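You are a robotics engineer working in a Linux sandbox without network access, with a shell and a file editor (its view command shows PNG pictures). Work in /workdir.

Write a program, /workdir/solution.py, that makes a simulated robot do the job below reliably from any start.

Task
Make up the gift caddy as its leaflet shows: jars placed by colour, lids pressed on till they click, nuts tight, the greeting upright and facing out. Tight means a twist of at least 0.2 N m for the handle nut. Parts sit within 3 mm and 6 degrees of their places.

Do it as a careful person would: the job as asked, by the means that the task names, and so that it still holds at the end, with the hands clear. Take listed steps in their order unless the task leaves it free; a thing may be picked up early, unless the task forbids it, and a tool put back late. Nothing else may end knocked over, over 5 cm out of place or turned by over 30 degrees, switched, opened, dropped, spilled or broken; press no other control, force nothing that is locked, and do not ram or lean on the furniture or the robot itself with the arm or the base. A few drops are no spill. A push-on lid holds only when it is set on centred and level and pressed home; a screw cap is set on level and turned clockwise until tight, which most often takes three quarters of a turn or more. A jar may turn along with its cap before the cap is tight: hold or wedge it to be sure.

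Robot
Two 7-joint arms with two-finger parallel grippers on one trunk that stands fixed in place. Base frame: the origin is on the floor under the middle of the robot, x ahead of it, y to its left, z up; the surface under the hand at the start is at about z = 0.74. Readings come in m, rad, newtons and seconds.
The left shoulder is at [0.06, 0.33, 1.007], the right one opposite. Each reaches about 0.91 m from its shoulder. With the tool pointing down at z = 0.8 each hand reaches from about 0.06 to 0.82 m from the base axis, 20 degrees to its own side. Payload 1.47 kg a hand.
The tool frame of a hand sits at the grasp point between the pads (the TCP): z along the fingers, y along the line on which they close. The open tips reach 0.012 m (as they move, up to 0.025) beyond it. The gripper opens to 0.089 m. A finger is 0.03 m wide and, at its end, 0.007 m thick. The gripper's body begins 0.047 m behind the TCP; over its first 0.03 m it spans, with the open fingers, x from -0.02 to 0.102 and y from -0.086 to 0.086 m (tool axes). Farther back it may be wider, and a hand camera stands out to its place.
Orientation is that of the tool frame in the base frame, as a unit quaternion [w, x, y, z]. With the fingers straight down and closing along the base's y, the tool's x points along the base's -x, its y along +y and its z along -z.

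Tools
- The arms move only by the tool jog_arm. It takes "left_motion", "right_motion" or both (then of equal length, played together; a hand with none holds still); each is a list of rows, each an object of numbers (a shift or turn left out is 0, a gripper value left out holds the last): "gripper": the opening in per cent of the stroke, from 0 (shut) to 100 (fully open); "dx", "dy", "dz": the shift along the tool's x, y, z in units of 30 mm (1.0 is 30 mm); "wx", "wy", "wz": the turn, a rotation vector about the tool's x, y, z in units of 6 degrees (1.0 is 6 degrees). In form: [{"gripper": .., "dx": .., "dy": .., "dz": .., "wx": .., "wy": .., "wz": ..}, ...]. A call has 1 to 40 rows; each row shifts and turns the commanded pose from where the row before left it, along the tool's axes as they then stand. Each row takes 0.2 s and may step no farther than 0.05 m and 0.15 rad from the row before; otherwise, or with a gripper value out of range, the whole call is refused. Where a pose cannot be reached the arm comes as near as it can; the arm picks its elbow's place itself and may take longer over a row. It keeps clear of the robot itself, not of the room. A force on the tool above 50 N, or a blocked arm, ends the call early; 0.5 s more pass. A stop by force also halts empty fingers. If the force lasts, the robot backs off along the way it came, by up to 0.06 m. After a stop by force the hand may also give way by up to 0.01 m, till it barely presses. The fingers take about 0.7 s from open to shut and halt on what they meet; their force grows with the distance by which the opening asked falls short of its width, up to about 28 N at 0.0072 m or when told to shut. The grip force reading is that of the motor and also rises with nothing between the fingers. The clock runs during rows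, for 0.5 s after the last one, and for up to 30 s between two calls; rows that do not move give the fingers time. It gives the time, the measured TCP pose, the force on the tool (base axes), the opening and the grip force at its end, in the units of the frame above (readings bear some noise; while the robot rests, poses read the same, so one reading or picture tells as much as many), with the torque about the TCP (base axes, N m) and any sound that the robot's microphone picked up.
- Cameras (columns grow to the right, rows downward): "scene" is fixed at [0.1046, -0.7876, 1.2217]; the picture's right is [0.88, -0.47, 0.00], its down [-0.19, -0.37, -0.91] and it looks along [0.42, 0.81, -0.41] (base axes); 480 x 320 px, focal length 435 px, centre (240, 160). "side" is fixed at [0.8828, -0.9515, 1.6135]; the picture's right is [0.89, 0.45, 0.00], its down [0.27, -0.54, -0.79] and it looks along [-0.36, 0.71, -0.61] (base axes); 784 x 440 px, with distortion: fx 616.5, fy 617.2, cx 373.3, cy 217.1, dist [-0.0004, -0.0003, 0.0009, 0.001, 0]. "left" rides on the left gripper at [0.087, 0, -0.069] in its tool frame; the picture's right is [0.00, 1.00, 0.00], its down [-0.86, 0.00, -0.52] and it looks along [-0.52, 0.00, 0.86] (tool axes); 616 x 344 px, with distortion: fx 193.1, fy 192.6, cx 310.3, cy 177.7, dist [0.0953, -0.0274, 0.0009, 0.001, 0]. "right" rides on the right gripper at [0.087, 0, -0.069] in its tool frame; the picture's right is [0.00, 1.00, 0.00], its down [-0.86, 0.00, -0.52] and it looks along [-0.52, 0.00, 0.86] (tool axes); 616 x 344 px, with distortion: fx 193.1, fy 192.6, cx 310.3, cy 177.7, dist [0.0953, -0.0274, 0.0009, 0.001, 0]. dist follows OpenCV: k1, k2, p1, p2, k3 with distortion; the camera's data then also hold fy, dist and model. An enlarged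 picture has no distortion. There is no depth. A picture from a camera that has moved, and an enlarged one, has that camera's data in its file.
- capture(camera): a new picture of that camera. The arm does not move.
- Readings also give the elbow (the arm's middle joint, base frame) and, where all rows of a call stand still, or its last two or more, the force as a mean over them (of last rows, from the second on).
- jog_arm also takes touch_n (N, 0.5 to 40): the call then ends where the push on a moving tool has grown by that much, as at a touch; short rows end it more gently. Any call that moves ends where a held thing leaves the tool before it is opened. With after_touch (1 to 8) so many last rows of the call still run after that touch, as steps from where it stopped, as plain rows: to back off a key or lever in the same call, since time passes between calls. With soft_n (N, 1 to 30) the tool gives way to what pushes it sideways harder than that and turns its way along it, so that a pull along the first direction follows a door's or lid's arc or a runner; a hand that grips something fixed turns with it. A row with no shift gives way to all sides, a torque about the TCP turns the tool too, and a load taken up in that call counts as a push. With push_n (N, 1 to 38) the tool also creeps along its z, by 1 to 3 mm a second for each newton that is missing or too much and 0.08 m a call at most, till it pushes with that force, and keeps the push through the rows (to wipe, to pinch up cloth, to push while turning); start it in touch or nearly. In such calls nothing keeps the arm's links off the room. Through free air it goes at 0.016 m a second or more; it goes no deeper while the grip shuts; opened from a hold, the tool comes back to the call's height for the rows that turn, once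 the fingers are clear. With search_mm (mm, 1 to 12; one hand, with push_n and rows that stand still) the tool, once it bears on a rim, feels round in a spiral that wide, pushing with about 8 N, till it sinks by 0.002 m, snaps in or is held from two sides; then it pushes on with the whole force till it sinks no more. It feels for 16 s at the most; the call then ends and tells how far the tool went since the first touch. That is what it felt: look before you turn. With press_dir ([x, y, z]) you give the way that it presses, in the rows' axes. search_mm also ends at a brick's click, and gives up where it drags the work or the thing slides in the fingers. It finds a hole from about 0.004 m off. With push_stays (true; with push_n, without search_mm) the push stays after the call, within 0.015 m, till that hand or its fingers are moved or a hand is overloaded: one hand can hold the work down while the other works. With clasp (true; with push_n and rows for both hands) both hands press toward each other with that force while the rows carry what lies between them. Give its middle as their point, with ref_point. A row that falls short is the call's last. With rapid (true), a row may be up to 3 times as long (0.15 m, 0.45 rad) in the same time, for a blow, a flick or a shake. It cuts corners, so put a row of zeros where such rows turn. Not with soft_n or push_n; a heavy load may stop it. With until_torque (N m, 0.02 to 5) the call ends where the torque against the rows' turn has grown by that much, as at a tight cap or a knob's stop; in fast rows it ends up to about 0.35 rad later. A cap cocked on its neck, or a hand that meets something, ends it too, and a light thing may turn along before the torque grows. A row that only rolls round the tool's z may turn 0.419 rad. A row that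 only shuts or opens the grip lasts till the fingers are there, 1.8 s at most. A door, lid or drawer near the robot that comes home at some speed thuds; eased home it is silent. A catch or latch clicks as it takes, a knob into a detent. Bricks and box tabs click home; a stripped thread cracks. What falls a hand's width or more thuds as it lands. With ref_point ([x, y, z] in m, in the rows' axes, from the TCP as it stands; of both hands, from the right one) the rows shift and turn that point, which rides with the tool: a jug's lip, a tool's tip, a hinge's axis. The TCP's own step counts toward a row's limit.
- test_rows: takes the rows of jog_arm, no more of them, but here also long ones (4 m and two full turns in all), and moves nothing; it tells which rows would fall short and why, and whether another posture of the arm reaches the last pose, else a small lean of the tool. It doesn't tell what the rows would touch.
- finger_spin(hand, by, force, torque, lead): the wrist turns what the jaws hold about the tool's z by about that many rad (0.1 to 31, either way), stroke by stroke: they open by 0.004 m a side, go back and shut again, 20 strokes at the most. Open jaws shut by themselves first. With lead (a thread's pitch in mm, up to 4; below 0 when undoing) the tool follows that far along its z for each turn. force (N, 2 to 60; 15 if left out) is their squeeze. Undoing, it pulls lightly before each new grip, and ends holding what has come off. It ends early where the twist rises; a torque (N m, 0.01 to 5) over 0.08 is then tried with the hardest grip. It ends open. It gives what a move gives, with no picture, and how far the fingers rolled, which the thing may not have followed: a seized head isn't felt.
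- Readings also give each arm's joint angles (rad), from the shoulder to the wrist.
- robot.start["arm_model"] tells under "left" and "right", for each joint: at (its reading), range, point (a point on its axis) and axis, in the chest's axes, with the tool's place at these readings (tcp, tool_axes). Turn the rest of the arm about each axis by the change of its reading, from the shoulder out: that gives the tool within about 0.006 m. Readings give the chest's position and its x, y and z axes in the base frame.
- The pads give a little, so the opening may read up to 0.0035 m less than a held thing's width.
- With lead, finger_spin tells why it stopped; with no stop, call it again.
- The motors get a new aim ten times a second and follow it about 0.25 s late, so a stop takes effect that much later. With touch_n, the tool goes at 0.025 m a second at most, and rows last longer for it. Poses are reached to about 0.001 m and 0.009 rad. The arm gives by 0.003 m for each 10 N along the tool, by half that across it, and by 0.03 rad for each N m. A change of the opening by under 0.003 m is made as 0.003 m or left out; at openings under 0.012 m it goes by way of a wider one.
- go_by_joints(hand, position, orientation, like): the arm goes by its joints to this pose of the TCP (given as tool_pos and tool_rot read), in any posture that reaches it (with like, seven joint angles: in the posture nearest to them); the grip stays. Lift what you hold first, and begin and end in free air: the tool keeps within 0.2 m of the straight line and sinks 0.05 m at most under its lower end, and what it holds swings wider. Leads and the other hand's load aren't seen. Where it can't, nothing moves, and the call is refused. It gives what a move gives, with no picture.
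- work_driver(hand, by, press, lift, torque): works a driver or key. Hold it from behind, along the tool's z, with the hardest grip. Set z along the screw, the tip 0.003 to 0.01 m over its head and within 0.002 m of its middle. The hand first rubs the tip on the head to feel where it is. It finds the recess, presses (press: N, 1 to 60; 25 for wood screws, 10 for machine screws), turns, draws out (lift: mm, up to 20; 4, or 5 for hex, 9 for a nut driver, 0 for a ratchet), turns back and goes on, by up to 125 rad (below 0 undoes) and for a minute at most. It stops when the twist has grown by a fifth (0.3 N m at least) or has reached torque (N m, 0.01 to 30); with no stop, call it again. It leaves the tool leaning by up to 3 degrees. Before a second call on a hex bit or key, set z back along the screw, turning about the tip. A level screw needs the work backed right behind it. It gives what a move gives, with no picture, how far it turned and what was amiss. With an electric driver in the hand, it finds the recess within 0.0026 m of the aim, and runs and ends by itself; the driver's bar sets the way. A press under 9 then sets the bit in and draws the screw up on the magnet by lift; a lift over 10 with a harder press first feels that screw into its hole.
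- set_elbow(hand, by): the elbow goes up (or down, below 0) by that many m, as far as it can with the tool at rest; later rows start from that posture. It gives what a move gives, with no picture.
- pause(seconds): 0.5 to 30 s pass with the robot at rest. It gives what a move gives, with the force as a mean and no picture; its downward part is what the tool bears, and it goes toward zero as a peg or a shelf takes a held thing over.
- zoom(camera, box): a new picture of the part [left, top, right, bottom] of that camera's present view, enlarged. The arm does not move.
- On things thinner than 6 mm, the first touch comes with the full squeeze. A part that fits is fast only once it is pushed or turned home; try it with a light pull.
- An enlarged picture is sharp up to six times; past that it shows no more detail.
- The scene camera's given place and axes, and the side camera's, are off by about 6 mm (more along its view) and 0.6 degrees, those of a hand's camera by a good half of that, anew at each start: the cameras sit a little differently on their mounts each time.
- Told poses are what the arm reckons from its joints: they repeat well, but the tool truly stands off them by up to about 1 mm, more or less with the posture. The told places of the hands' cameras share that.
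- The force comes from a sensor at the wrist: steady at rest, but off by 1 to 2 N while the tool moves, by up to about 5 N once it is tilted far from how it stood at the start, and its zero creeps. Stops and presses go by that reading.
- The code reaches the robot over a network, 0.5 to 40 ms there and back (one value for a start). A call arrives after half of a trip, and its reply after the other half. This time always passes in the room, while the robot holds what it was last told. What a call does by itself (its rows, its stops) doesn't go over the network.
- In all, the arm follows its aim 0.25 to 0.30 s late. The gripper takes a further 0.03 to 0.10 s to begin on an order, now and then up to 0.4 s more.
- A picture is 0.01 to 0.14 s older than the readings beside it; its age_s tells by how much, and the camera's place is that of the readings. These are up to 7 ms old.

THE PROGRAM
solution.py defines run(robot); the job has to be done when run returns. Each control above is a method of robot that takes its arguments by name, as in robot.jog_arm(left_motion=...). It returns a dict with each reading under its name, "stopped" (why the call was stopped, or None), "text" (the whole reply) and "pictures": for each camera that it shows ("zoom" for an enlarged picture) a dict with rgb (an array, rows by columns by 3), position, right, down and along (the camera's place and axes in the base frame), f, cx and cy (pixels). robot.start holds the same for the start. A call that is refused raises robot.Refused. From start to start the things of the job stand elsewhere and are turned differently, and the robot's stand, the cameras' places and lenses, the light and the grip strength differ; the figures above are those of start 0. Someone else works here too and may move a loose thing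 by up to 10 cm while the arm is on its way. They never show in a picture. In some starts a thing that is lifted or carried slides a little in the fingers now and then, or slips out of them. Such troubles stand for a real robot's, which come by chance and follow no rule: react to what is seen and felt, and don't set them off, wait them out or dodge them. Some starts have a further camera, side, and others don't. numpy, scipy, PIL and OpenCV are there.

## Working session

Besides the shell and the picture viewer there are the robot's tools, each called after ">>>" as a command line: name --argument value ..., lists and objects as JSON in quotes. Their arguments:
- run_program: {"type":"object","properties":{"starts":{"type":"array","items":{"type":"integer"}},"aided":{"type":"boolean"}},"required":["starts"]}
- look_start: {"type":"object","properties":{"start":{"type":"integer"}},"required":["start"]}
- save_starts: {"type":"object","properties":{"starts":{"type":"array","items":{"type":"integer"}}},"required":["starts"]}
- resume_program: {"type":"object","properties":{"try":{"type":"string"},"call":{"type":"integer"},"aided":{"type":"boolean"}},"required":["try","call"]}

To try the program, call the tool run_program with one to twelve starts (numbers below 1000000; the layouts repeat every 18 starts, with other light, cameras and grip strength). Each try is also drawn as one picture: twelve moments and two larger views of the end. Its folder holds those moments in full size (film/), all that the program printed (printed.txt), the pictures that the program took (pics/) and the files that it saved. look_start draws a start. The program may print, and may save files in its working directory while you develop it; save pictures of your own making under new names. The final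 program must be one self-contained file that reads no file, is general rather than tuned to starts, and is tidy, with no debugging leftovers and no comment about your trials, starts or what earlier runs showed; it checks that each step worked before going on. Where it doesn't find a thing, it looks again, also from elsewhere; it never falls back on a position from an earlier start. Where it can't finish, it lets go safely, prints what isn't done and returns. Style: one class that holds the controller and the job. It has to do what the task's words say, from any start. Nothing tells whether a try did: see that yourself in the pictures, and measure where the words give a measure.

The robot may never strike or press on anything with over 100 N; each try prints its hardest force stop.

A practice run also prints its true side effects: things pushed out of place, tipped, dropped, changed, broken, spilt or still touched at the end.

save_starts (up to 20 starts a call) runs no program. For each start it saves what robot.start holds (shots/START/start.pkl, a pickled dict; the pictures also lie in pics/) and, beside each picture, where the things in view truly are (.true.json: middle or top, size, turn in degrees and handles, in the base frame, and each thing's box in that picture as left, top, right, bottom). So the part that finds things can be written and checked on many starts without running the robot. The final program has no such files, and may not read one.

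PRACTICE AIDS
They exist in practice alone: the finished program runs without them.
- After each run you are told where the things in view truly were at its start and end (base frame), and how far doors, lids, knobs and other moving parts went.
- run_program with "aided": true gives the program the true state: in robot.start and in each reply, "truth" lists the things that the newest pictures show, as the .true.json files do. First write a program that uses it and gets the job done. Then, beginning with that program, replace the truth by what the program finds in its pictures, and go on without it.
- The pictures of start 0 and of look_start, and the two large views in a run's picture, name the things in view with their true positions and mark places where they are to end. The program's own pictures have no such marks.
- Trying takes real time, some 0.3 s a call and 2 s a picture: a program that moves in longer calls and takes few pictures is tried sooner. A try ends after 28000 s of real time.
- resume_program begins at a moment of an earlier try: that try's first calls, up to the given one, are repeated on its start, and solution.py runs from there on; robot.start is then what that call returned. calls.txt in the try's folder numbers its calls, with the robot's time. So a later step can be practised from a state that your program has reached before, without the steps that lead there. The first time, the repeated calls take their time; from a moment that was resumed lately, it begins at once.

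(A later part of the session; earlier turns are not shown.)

```bash
cd /workdir && ls -la . src dev | head -100 && wc -l src/* && cat dev/build.sh && cat dev/tail.py
```

```text
.:
total 148
drwxr-xr-x  9 agent agent   4096 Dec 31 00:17 .
drwxr-xr-x 22 root  root    4096 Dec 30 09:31 ..
drwxr-xr-x  2 agent agent   4096 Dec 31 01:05 dev
drwxr-xr-x  4 agent agent   4096 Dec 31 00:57 old
drwxr-xr-x  2 agent agent   4096 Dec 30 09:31 pics
drwxr-xr-x 64 agent agent   4096 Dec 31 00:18 runs
drwxr-xr-x 20 agent agent   4096 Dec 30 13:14 shots
-rw-r--r--  1 agent agent 112606 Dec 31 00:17 solution.py
drwxr-xr-x  2 agent agent   4096 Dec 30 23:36 src
drwxr-xr-x  3 agent agent   4096 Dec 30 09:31 start0

dev:
total 18248
drwxr-xr-x 2 agent agent    4096 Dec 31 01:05 .
drwxr-xr-x 9 agent agent    4096 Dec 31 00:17 ..
-rw-r--r-- 1 agent agent 3206405 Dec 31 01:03 a.png
-rw-r--r-- 1 agent agent  301101 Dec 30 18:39 b.png
-rw-r--r-- 1 agent agent    4865 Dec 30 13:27 base.py
-rwxr-xr-x 1 agent agent     345 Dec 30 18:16 build.sh
-rw-r--r-- 1 agent agent  581810 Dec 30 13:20 c.png
-rw-r--r-- 1 agent agent    1644 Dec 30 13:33 cad.py
-rw-r--r-- 1 agent agent    1180 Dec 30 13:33 cad2.py
-rw-r--r-- 1 agent agent     977 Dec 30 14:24 calib.py
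-rw-r--r-- 1 agent agent    3962 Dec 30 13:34 cams006.pkl
-rw-r--r-- 1 agent agent 1780212 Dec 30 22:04 ck.pkl
-rw-r--r-- 1 agent agent    2517 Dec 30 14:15 colours.py
-rw-r--r-- 1 agent agent    1044 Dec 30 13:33 dims.py
-rw-r--r-- 1 agent agent    3085 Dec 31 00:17 drop.py
-rw-r--r-- 1 agent agent    4839 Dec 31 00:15 fake.py
-rw-r--r-- 1 agent agent    2628 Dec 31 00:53 jar.py
-rw-r--r-- 1 agent agent    1286 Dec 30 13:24 kin.py
-rw-r--r-- 1 agent agent    3038 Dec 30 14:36 leaf.pkl
-rw-r--r-- 1 agent agent    1361 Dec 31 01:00 loc.py
-rwxr-xr-x 1 agent agent     220 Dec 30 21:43 log.sh
-rw-r--r-- 1 agent agent 3640501 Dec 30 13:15 m_left.png
-rw-r--r-- 1 agent agent 4131524 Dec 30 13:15 m_scene.png
-rw-r--r-- 1 agent agent 4798517 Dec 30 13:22 m_side.png
-rw-r--r-- 1 agent agent     203 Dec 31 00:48 mkw.py
-rw-r--r-- 1 agent agent     864 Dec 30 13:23 mont.py
-rw-r--r-- 1 agent agent   15205 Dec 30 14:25 mounts.pkl
-rw-r--r-- 1 agent agent    3207 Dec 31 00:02 off.py
-rw-r--r-- 1 agent agent    1349 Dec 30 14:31 parts.py
-rw-r--r-- 1 agent agent    1744 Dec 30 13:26 pic.py
-rw-r--r-- 1 agent agent    2374 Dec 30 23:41 plan.py
-rw-r--r-- 1 agent agent     301 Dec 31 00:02 see.py
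-rw-r--r-- 1 agent agent     583 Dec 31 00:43 sets.py
-rw-r--r-- 1 agent agent     509 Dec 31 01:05 stats.py
-rw-r--r-- 1 agent agent     497 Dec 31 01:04 t.py
-rw-r--r-- 1 agent agent     286 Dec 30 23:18 t2.py
-rw-r--r-- 1 agent agent    2456 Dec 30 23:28 t_meet.py
-rw-r--r-- 1 agent agent    1501 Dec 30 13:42 t_survey.py
-rw-r--r-- 1 agent agent    2707 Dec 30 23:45 tail.py
-rw-r--r-- 1 agent agent     279 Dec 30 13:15 truth.py
-rw-r--r-- 1 agent agent    1247 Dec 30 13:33 v.py
-rw-r--r-- 1 agent agent    4887 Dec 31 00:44 wire.py
-rw-r--r-- 1 agent agent    8214 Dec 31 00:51 wire2.py
-rw-r--r-- 1 agent agent   44554 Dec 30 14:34 world.pkl

src:
total 152
drwxr-xr-x 2 agent agent  4096 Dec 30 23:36 .
drwxr-xr-x 9 agent agent  4096 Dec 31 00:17 ..
-rw-r--r-- 1 agent agent  7348 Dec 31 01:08 p1_geom.py
-rw-r--r-- 1 agent agent 20350 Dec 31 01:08 p2_parts.py
-rw-r--r-- 1 agent agent 11665 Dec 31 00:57 p3_fit.py
-rw-r--r-- 1 agent agent 26705 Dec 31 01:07 p4_find.py
-rw-r--r-- 1 agent agent 17455 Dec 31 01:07 p5_control.py
-rw-r--r-- 1 agent agent 16150 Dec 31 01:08 p6_look.py
-rw-r--r-- 1 agent agent 13720 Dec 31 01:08 p7_plan.py
-rw-r--r-- 1 agent agent 17388 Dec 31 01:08 p8_steps.py
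-rw-r--r-- 1 agent agent    45 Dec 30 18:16 p9_run.py
   203 src/p1_geom.py
   378 src/p2_parts.py
   209 src/p3_fit.py
   449 src/p4_find.py
   328 src/p5_control.py
   260 src/p6_look.py
   220 src/p7_plan.py
   332 src/p8_steps.py
     4 src/p9_run.py
  2383 total
#!/bin/bash
# build.sh [devfile...] : solution.py = src/p*.py (+ dev tails); without tails the "# DEV" lines are stripped
cd /workdir
if [ $# = 0 ]; then cat src/p*.py | grep -v '# DEV' > solution.py; else cat src/p*.py > solution.py; fi
for f in "$@"; do cat dev/$f >> solution.py; done; python3 -m py_compile solution.py && rm -rf __pycache__


# ---- dev
import pickle, traceback, time, os
np.set_printoptions(suppress=True, linewidth=200)
def show(a, b):
    return str(np.r_[(a[:3, 3] - b[:3, 3]) * 1e3, np.degrees(turn_vector(a @ inverse(b)))].round(1).tolist()).replace(',', '')
def sounds(st):
    return [st['heard']] if st.get('heard') else []
VIEWS = []; LOG = []; TIMES = Counter(); CALLS = Counter()
_picture = CaddyJob.picture
def picture(self, hand, *a, **k):
    v = _picture(self, hand, *a, **k)
    VIEWS.append(dict(hand=hand, f=v.f, cx=v.centre[0] + .5, cy=v.centre[1] + .5, tool=v.tool, opening=self.opening(hand), mount=self.mount[hand], gains=v.gains, call=sum(CALLS.values()),
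        world={t.name: t.frame for t in (self.board, self.caddy, self.leaflet, *self.things)},
        held=self.held[hand] and (self.held[hand].name, self.held[hand].in_hand)))
    print(f"[{len(VIEWS)}]", end=" ")
    return v
CaddyJob.picture = picture
class Timed:
    def __init__(s, r): s.r = r; s.start = r.start; s.Refused = r.Refused
    def __getattr__(s, n):
        def f(**k):
            t = time.time()
            try:
                out = getattr(s.r, n)(**k)
                LOG.append((sum(CALLS.values()) + 1, n, {a: b for a, b in k.items() if 'motion' not in a}, {a: b for a, b in out.items() if a != 'pictures'}))
                for l in sounds(out): print('SOUND', sum(CALLS.values()) + 1, l[:200])
                return out
            finally: TIMES[n] += time.time() - t; CALLS[n] += 1
        return f
def checkpoint(j):
    n = sum(CALLS.values()); print('CK', n, end=' ')
    pickle.dump({**{k: v for k, v in vars(j).items() if k not in ('robot', 'state', 'plans', 'survey')}, 'start': {**j.robot.start, 'pictures': {h: j.robot.start['pictures'][h] for h in HANDS}}, 'calls': n}, open(f'ck_{n}.pkl', 'wb'))
def run(robot):
    robot = Timed(robot); t0 = time.time(); now = robot.start
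    if now['clock'] > 5:
        ck = pickle.load(open('/workdir/dev/ck.pkl', 'rb')); robot.start = ck.pop('start'); CALLS['before'] = ck.pop('calls')
        j = CaddyJob(robot); vars(j).update(ck); j.state = now; j.survey = lambda: None
        for t in j.things: t.model = MODELS[t.kind]
        j.caddy.model = MODELS['caddy']
        for step, told in zip(j.steps, STEPS):
            for pl, (k, h, e) in zip(step, told): pl.home, pl.entry = h, e * MM
    else:
        j = CaddyJob(robot)
    try:
        j.work()
    except Exception:
        print(traceback.format_exc()[-700:])
    pickle.dump(LOG, open('log.pkl', 'wb'))
    pickle.dump(VIEWS, open('views.pkl', 'wb'))
    print('END', j.state['clock'], round(time.time() - t0), {k: (CALLS[k], round(v)) for k, v in TIMES.items()})
    print('.' * 40 + '\n' + ' ' * 2500)
```

```bash
cd /workdir && cat src/p1_geom.py src/p5_control.py
```

```text
"""Make up the gift caddy as its leaflet shows: dividers, jars, lids, bar, nuts and plaque.

Lengths are in metres, except in the tables of shapes, which are in millimetres.
A pose is a 4 x 4 matrix; a shape is a list of boxes and cylinders in the frame of its part.
"""
from collections import Counter
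from contextlib import suppress
from functools import lru_cache, wraps
from itertools import islice, product
from types import SimpleNamespace as Record

import cv2
import numpy as np
from scipy.linalg import block_diag
from scipy.spatial import KDTree
from scipy.spatial.transform import Rotation

MM = 0.001
UP = np.array([0.0, 0.0, 1.0])


# ---------------------------------------------------------------- poses

def turn(vector):
    return cv2.Rodrigues(np.asarray(vector, float))[0]


def turns_of(vectors):
    return np.array([turn(vector) for vector in vectors]).reshape(-1, 3, 3)


def turn_vector(matrix):
    return Rotation.from_matrix(matrix[:3, :3]).as_rotvec()


def pose(position=(0, 0, 0), rotation=None):
    result = np.eye(4)
    result[:3, 3] = position
    if rotation is not None:
        result[:3, :3] = rotation[:3, :3]
    return result


def spin(axis, degrees):
    """The pose that only turns about the x (0), y (1) or z (2) axis."""
    return pose(rotation=turn(np.eye(3)[axis] * np.radians(degrees)))


def inverse(frame):
    return pose(-frame[:3, :3].T @ frame[:3, 3], frame[:3, :3].T)


def carry(frame, points):
    return np.asarray(points) @ frame[:3, :3].T + frame[:3, 3]


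def poses(positions, rotations):
    result = np.tile(np.eye(4), (len(positions), 1, 1))
    result[:, :3, 3], result[:, :3, :3] = positions, rotations
    return result


def nudge(six):
    return pose(six[:3], turn(six[3:]))


def lifted(frame, height):
    return pose(UP * height) @ frame


def unit(vector):
    return vector / np.maximum(np.linalg.norm(vector, axis=-1, keepdims=True), 1e-12)


def heading(frame):
    return np.degrees(np.arctan2(frame[1, 0], frame[0, 0]))


def lean(frame):
    return np.degrees(np.arccos(np.clip(frame[2, 2], -1, 1)))


def aimed(axis):
    """A pose at the origin whose z points along the axis."""
    return pose(rotation=Rotation.align_vectors(axis, UP)[0].as_matrix())


def blend(a, b, share):
    return pose(a[:3, 3] + share * (b[:3, 3] - a[:3, 3]),
                a[:3, :3] @ turn(share * turn_vector(inverse(a) @ b)))


def angle_between(a, b):
    return np.arccos(np.clip(((a[:3, :3] * b[:3, :3]).sum() - 1) / 2, -1, 1))


def stride(a, b, step):
    """How many rows it takes from one pose to the other, at `step` metres or 0.12 rad a row."""
    return max(np.linalg.norm((a - b)[:3, 3]) / step, angle_between(a, b) / 0.12)


def straight(a, b, step):
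    count = max(1, int(np.ceil(stride(a, b, step))))
    return [blend(a, b, (i + 1) / count) for i in range(count)]


# ---------------------------------------------------------------- shapes

def box(x, y, z):
    """A box between the given limits (mm) along each axis."""
    limits = np.array([x, y, z], float) * MM
    return Record(round=False, centre=limits.mean(1), half=np.abs(limits[:, 1] - limits[:, 0]) / 2)


def cylinder(radius, z, x=0.0, y=0.0):
    """An upright cylinder (mm)."""
    solid = box((x - radius, x + radius), (y - radius, y + radius), z)
    solid.round = True
    return solid


def rim(solid, margin):
    """Points whose convex hull is the solid with a margin round it."""
    signs = np.array(list(product((-1, 1), repeat=3)), float)
    if solid.round:
        signs = np.array([(np.cos(a), np.sin(a), z) for a in np.radians(range(0, 360, 20)) for z in (-1, 1)])
    return solid.centre + signs * (solid.half + margin)


def distance_to(shape, points):
    """Signed distance from each point to the shape."""
    result = np.full(points.shape[:-1], np.inf)
    for solid in shape:
        off = points - solid.centre
        out = np.abs(off) - solid.half
        if solid.round:
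            out = np.stack([np.hypot(off[..., 0], off[..., 1]) - solid.half[0], out[..., 2]], -1)
        result = np.minimum(result, np.linalg.norm(np.maximum(out, 0), axis=-1) + np.minimum(out.max(-1), 0))
    return result


def hides(shape, points, eye):
    """Which points the shape hides from the eye (both in the shape's frame). A solid that holds the eye hides nothing."""
    ray = eye - points
    ray[np.abs(ray) < 1e-9] = 1e-9
    hidden = np.zeros(len(points), bool)
    for solid in shape:
        off, half = points - solid.centre, solid.half - 0.1 * MM
        a, b = (-half - off) / ray, (half - off) / ray
        near, far = np.minimum(a, b).max(1), np.maximum(a, b).min(1)
        if solid.round:
            square = (ray[:, :2] ** 2).sum(1)
            middle = -(off[:, :2] * ray[:, :2]).sum(1) / square
            spread = middle ** 2 - ((off[:, :2] ** 2).sum(1) - half[0] ** 2) / square
            root = np.sqrt(np.maximum(spread, 0))
            near, far = np.maximum(near, middle - root), np.minimum(far, middle + root)
        hidden |= (near < far) & (far > 0) & (far < 1)
    return hidden


def sharp_edges(shape, step):
    """Points along the shape's outer edges, and the edges' directions."""
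    points, tangents, first, second = [], [], [], []
    for solid in shape:
        if solid.round:
            angle = np.linspace(0, 2 * np.pi, max(16, int(2 * np.pi * solid.half[0] / step)), endpoint=False)
            outward = np.stack([np.cos(angle), np.sin(angle), 0 * angle], 1)
            for side in (-1, 1):
                points.append(solid.centre + outward * solid.half[0] + side * solid.half[2] * UP)
                tangents.append(np.cross(UP, outward))
                first.append(outward)
                second.append(np.tile(side * UP, (len(angle), 1)))
            continue
        for axis, s, t in product(range(3), (-1, 1), (-1, 1)):
            along, a, b = np.roll(np.eye(3), -axis, 0)
            count = max(3 if step < 2 * MM else 1, int(2 * solid.half[axis] / step))
            share = (np.arange(count)[:, None] + 0.5) / count * 2 - 1
            points.append(solid.centre + (share * along + s * a + t * b) * solid.half)
            for table, row in ((tangents, along), (first, s * a), (second, t * b)):
                table.append(np.tile(row, (count, 1)))
    points, tangents, first, second = map(np.vstack, (points, tangents, first, second))
    free = np.ones(len(points), bool)
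    for s, t in ((1, 1), (1, -1), (-1, 1)):
        free &= distance_to(shape, points + 0.2 * MM * (s * first + t * second)) > 0
    return points[free], tangents[free]


def outline(shape, eye, step):
    """Points along the sides of the shape's cylinders as the eye sees them."""
    points = [np.zeros((0, 3))]
    for solid in shape:
        off = eye - solid.centre
        reach = np.hypot(off[0], off[1])
        if solid.round and reach > 1.2 * solid.half[0]:
            count = max(1, int(2 * solid.half[2] / step))
            heights = ((np.arange(count)[:, None] + 0.5) / count * 2 - 1) * solid.half[2]
            for side in (-1, 1):
                angle = np.arctan2(off[1], off[0]) + side * np.arccos(solid.half[0] / reach)
                points.append(solid.centre + solid.half[0] * np.array([np.cos(angle), np.sin(angle), 0]) + heights * UP)
    points = np.vstack(points)
    return points, np.tile(UP, (len(points), 1))


# ---------------------------------------------------------------- the controller and the job

def remembered(method):
    """Work a plan out only once for the same arguments, till the job forgets its plans."""
    @wraps(method)
    def recall(self, *arguments):
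        key = method, *(value.tobytes() if isinstance(value, np.ndarray) else id(value) if isinstance(value, Record) else value
                        for value in arguments)
        if key not in self.plans:
            self.plans[key] = method(self, *arguments)
        return self.plans[key]

    return recall


class CaddyJob:
    """Drives the two arms through the leaflet's steps. A step that goes wrong raises RuntimeError."""

    def __init__(self, robot):
        self.robot = robot
        self.state = robot.start
        chest = pose(self.state["chest position"])
        self.chains = {hand: arm_chain(self.state["arm_model"][hand], chest) for hand in HANDS}
        self.aim = {hand: self.tool(hand) for hand in HANDS}
        self.aim_exact = dict.fromkeys(HANDS, False)
        self.mount = dict.fromkeys(HANDS, MOUNT)
        self.gains = {}
        self.held = dict.fromkeys(HANDS)
        self.board = Record(name="board", model=MODELS["board"], frame=None)
        self.caddy = Record(name="caddy", model=MODELS["caddy"], frame=None)
        self.leaflet = Record(name="leaflet", model=MODELS["leaflet"], frame=None)
        self.racks = []
        self.things = [Record(name=f"{kind} {i}", kind=kind, model=MODELS[kind], frame=None, last_seen=None, home=None,
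                              studied=False, fastened=False, grasp=None, in_hand=None, put=None,
                              tries=0, bumps=0, slides=0, troubles=0)
                       for i, (kind, _, _) in enumerate(sum(STEPS, []))]
        self.steps = [[Record(name=f"place {i}", kind=kind, anchor=self.caddy, home=home, entry=entry * MM, thing=None)
                       for i, (kind, home, entry) in enumerate(step)] for step in STEPS]
        self.focus = None
        self.in_doubt = False
        self.sweeps = 0
        self.failures = Counter()
        self.plans = {}

    # ------------------------------------------------------------ readings and the room

    def call(self, control, **arguments):
        """Use one of the robot's controls, and notice if a hand has lost its load. Returns why it stopped, or None."""
        try:
            self.state = getattr(self.robot, control)(**arguments)
        except self.robot.Refused as refusal:
            raise RuntimeError(f"{control} was refused: {refusal}") from None
        stopped = self.state["stopped"]
        for hand, thing in self.held.items():
            if thing and ("left the tool" in (stopped or "") or self.opening(hand) < max(thing.grasp.width - 0.008, MM)):
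                self.lose_aim(hand)
                self.held[hand], thing.frame = None, self.tool(hand) @ thing.in_hand
                self.lose(thing)
                raise RuntimeError(f"the {thing.kind} slipped out")
        return stopped

    def tool(self, hand):
        w, x, y, z = self.state[hand + "_tool_rot"]
        return pose(self.state[hand + "_tool_pos"], Rotation.from_quat([x, y, z, w]).as_matrix())

    def opening(self, hand):
        return self.state[hand + "_opening"]

    def joints(self, hand):
        return np.array(self.state[hand + "_joint angles"])

    def bodies(self, hand, frame=pose()):
        """The hand and what it holds, each with its pose in the tool's frame, or with the tool at the given pose."""
        thing = self.held[hand]
        return [(hand_at(self.opening(hand)), frame)] + ([(thing.model, frame @ thing.in_hand)] if thing else [])

    def supports(self):
        return [(self.board.model, self.board.frame), (TABLE, self.board.frame)]

    def obstacles(self, *without):
        """What stands on the board and the table, as far as it is known."""
        return [(thing.model, thing.frame) for thing in (self.caddy, self.leaflet, *self.racks, *self.things)
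                if thing.frame is not None and thing not in without and thing not in self.held.values()]

    def loose(self):
        """The things that lie about, as far as they have been found."""
        return [thing for thing in self.things if thing.frame is not None and thing.home is None and thing not in self.held.values()]

    def missing(self):
        return [thing for thing in self.things if thing.frame is None]

    @staticmethod
    def middle(thing):
        return carry(thing.frame, thing.model.middle)

    @staticmethod
    def lose(thing):
        thing.last_seen, thing.frame, thing.studied, thing.fastened = thing.frame, None, False, False

    def place_caddy(self, frame):
        self.caddy.frame = frame
        for thing in self.things:
            if thing.home is not None:
                thing.frame = frame @ thing.home

    # ------------------------------------------------------------ moving

    def jog(self, hand, frames, **options):
        """Lead the tool through the poses, one row each. Returns why it stopped, or None."""
        for first in range(0, len(frames), 40):
            way, rows = [self.aim[hand], *frames[first:first + 40]], []
            for before, after in zip(way, way[1:]):
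                step = inverse(before) @ after
                values = np.r_[step[:3, 3] / 0.03, turn_vector(step) / np.radians(6)].round(7)
                rows.append(dict(zip(("dx", "dy", "dz", "wx", "wy", "wz"), map(float, values))))
            stopped = self.call("jog_arm", **{hand + "_motion": rows}, **options)
            self.aim[hand] = way[-1]
            if stopped:
                self.lose_aim(hand)
                if "row's line" in stopped:
                    line = [blend(a, b, share) for a, b in zip(way, way[1:]) for share in np.linspace(0, 1, 21)]
                    self.aim[hand] = min(line, key=lambda frame: stride(frame, self.aim[hand], 0.005))
                return stopped
        return None

    def lose_aim(self, hand):
        self.aim[hand], self.aim_exact[hand] = self.tool(hand), False

    def through(self, hand, waypoints, step=0.025):
        """The poses of the rows that lead straight from one waypoint to the next."""
        return [frame for a, b in zip([self.aim[hand], *waypoints], waypoints) for frame in straight(a, b, step)]

    def move(self, hand, *waypoints, step=0.025, settle=3):
        """Go through free air from waypoint to waypoint, and let the arm come to rest."""
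        stopped = self.jog(hand, self.through(hand, waypoints, step) + [waypoints[-1]] * settle)
        if stopped:
            raise RuntimeError(stopped)
        if np.linalg.norm(self.tool(hand)[:3, 3] - waypoints[-1][:3, 3]) > 0.005:
            self.lose_aim(hand)
            raise RuntimeError(f"the {hand} hand fell short")

    def creep(self, hand, *waypoints, step=0.02):
        """Go from waypoint to waypoint, ready to stop at a touch."""
        if self.jog(hand, self.through(hand, waypoints, step) + [waypoints[-1]] * 3, touch_n=8):
            raise RuntimeError("something is in the way")

    def arrive(self, hand, goal):
        """Bring the tool exactly to a pose close by. Returns the shift by which its aim had to be put off for that.

        The motors leave out small steps, so each try comes from a little farther off.
        """
        shift = pose()
        for _ in range(3):
            self.move(hand, shift @ lifted(goal, 0.004) @ spin(2, 1.6), shift @ goal, step=0.012)
            miss = (goal - self.tool(hand))[:3, 3] * (1, 1, 0)
            print("ARRIVE", show(self.tool(hand), goal), end=" ")  # DEV
            if np.linalg.norm(miss) < 0.7 * MM:
                break
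            shift = pose(0.8 * miss) @ shift
        return self.aim[hand] @ inverse(goal)

    def posture(self, hand, frame):
        """Joint angles that reach the pose with the arm clear of the room, or None."""
        for swing in SWINGS:
            angles = joints_for(self.chains[hand], frame, swing)
            if angles is not None and arm_clear(self.chains[hand], angles, self.board.frame):
                return angles
            if angles is None and not swing:
                break
        return None

    def set_posture(self, hand, swing):
        """Bring the elbow back to its place. Going by the joints also tells the exact pose that the arm is commanded to."""
        goal = self.aim[hand]
        angles = joints_for(self.chains[hand], goal, swing)
        if angles is None or abs(angles[6] - self.joints(hand)[6]) > 2 \
                or (abs(self.joints(hand)[2] - swing) < 0.25 and (self.aim_exact[hand] or self.held[hand])):
            return
        x, y, z, w = map(float, Rotation.from_matrix(goal[:3, :3]).as_quat())
        stopped = self.call("go_by_joints", hand=hand, position=goal[:3, 3].tolist(), orientation=[w, x, y, z],
                            like=angles.tolist())
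        self.aim_exact[hand] = True
        if stopped:
            self.lose_aim(hand)
            raise RuntimeError(stopped)

    def ladder(self, hand, frame, height):
        """Poses that lead from this one up by the height, drawn toward the shoulder where the arm needs it, or None."""
        chain = self.chains[hand]
        inward = unit((chain.points[0] - frame[:3, 3]) * (1, 1, 0))
        rungs, pull = [frame], 0.0
        for rise in np.linspace(0, height, int(np.ceil(max(height - MM, 0) / 0.02)) + 1)[1:]:
            while stretch(chain, pose(UP * rise + inward * pull) @ frame) > FULL_STRETCH - 0.003:
                pull += 0.003
                if pull > rise + 0.01:
                    return None
            rungs.append(pose(UP * rise + inward * pull) @ frame)
        return rungs

    def way_out(self, hand, frame, fingers):
        """Poses that lead the empty hand from this one back along its fingers and up above everything, or None."""
        backed = frame @ pose((0, 0, -0.012 - 0.06 * abs(frame[2, 1])))
        rungs = self.ladder(hand, backed, SAFE_Z - lowest([(fingers, pose())], backed))
        return rungs and [frame, *rungs]

    def crossing(self, hand, goal, swing):
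        """Poses that lead to the goal by an even change of the joints, or None."""
        chain = self.chains[hand]
        begin, end = (joints_for(chain, frame, swing) for frame in (self.aim[hand], goal))
        if end is None:
            return None
        if begin is None or abs(begin[6] - self.joints(hand)[6]) > 2:
            begin = self.joints(hand)
        errors = inverse(forward(chain, begin)[0]) @ self.aim[hand], inverse(forward(chain, end)[0]) @ goal
        return np.array([forward(chain, begin + (end - begin) * share)[0] @ blend(*errors, share)
                         for share in np.linspace(0, 1, 3 + int(np.abs(end - begin) @ (50, 50, 0, 30, 25, 25, 12)))])

    def detours(self, hand, crossing):
        """The crossing as it is and bent to either side, each raised to pass over what is in its way; the best first.

        An empty hand keeps above everything. A load is carried over the board, and low where the way is known.
        """
        thing, wanting = self.held[hand], skyline(self.obstacles())
        points = np.vstack([carry(place, body.hull) for body, place in self.bodies(hand)])
        points = points @ crossing[:, :3, :3].transpose(0, 2, 1)
        floor = crossing[:, 2, 3].copy()
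        if thing and not self.in_doubt:
            floor[1:-1] = 0
        else:
            floor = np.maximum(floor, SAFE_Z - 0.002 - points[..., 2].min(1))
        shares, line = np.linspace(0, 1, len(crossing))[:, None], (crossing[-1] - crossing[0])[:3, 3]
        aside = unit(np.cross(UP, line)) if np.hypot(*line[:2]) > 0.02 else unit(crossing[0, :3, 3] * (1, 1, 0))
        offers = []
        for bend, skew in [(0, 1), *product((-0.04, 0.04, -0.08, 0.08, -0.13, 0.13), (0.5, 1, 2) if thing else (1,))]:
            way = crossing.copy()
            way[:, :3, 3] += bend * np.sin(np.pi * shares ** skew) * aside
            swept = points + way[:, None, :3, 3]
            run = np.r_[0, np.cumsum(np.linalg.norm(np.diff(swept[:, ::20, :2], axis=0), axis=2).mean(1))]
            needed = np.maximum(way[:, 2, 3] + wanting(swept), floor)
            way[:, 2, 3] = (needed - np.abs(run[:, None] - run)).max(1)
            steps = np.linalg.norm(np.diff(np.vstack([crossing[0, :3, 3], way[:, :3, 3], crossing[-1, :3, 3]]), axis=0), axis=1)
            cost = steps.sum() * 0.03
            if thing:
                middles = way[:, :3, :3] @ carry(thing.in_hand, thing.model.middle) + way[:, :3, 3]
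                brink = distance_to(TABLE.shape, carry(inverse(self.board.frame), middles - (0.07, 0.07, 0)) * (1, 1, 0) - 0.02 * UP)
                cost += (steps[1:] + steps[:-1]) / 2 @ (middles[:, 2] - BOARD_TOP + 3 * np.maximum(brink, 0))
            offers.append((cost, way))
        return [way for _, way in sorted(offers, key=lambda offer: offer[0])]

    def route(self, hand, goal, ahead=()):
        """The poses up, across and down to the goal, and a swing of the elbow that suits them and the poses ahead; or None."""
        chain, bodies = self.chains[hand], self.bodies(hand)
        others = self.bodies(OTHER[hand], self.tool(OTHER[hand]))
        room = 0.55 * min(gap(body, end @ place, others) for end in (self.aim[hand], goal) for body, place in bodies)

        def suits(frame, swing):
            angles = joints_for(chain, frame, swing)
            return angles is not None and arm_clear(chain, angles, self.board.frame)

        for swing in SWINGS:
            crossing = self.crossing(hand, goal, swing) if all(suits(frame, swing) for frame in (goal, *ahead)) else None
            for way in self.detours(hand, crossing) if crossing is not None else ():
                up, down = (self.ladder(hand, end, (top - end)[2, 3]) for end, top in ((self.aim[hand], way[0]), (goal, way[-1])))
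                if up is None or down is None:
                    continue
                way[:, :3, 3] += np.linspace((up[-1] - way[0])[:3, 3], (down[-1] - way[-1])[:3, 3], len(way))
                if all(stretch(chain, frame) < FULL_STRETCH and suits(frame, swing) for frame in way[4::4]) \
                        and all(gap(body, frame @ place, others) >= room for frame in (*up, *way[::2], *down) for body, place in bodies):
                    return up, way, down[::-1], swing
        return None

    def travel(self, hand, goal, ahead=()):
        """Bring the hand to a pose in free air. The elbow wanders as the wrist rolls, and is set back on the way."""
        route = self.route(hand, goal, ahead)
        if route is None:
            raise RuntimeError(f"no free way for the {hand} hand")
        up, way, down, swing = route
        step = 0.03 if self.held[hand] else 0.045
        rows = self.through(hand, up[1:2], 0.007) + up[2:] + up[1:][-1:] * 2
        if abs(self.joints(hand)[2] - swing) > 0.3:
            self.move(hand, *rows, up[-1], step=step, settle=0)
            self.set_posture(hand, swing)
            rows = []
        last = mark = way[0]
        for frame, following in zip(way[1:-1], way[2:]):
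            if stride(last, following, step) > 1:
                rows.append(last := frame)
                if angle_between(frame, mark) > 1.1 and angle_between(frame, goal) > 0.4:
                    self.move(hand, *rows, step=step, settle=0)
                    self.set_posture(hand, swing)
                    rows, mark = [], frame
        self.move(hand, *rows, *down[:1] * (len(down) > 1), *down, step=step)
        self.set_posture(hand, swing)

    def park(self, hand, target=None, across=None):
        """Put the hand aside with its camera facing the target, and looking along `across` as far as it can."""
        board = np.array([0.55, 0.0]) if self.board.frame is None else self.board.frame[:2, 3]
        target = np.r_[board, 0] if target is None else target
        offers = []
        for x in (0.3, 0.37, 0.45, 0.53, 0.61):
            spot = np.array([x, board[1] + 0.4 * SIDE[hand], 1.0])
            sight = unit((target - spot) * (1, 1, 0))
            frame = pose(spot) @ spin(2, np.degrees(np.arctan2(sight[1], sight[0]))) @ spin(1, -20) @ DOWN
            slant = 1 if across is None else abs(sight @ across)
            moved = np.linalg.norm(spot - self.aim[hand][:3, 3])
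            if self.posture(hand, frame) is not None and gap(hand_at(STROKE), frame, self.obstacles()) >= 0.03:
                offers.append((0.1 * moved - min(slant, 0.4), moved, frame))
        for _, moved, frame in sorted(offers, key=lambda offer: offer[0]):
            if moved < 0.01 and angle_between(frame, self.aim[hand]) < 0.35:
                break
            if self.route(hand, frame):
                self.travel(hand, frame)
                break
        if not self.held[hand] and self.opening(hand) < STROKE - 0.01:
            self.set_grip(hand, STROKE)

    def make_way(self, hand):
        """Get the other hand out of this one's way."""
        other = OTHER[hand]
        middle = 0.0 if self.board.frame is None else self.board.frame[1, 3]
        if abs(SIDE[other] * (self.tool(other)[1, 3] - middle) - 0.4) > 0.01:
            self.park(other)

    def set_grip(self, hand, width):
        percent = float(np.clip(100 * width / STROKE, 0, 100))
        if self.call("jog_arm", **{hand + "_motion": [{"gripper": percent}, {}]}):
            self.lose_aim(hand)
```

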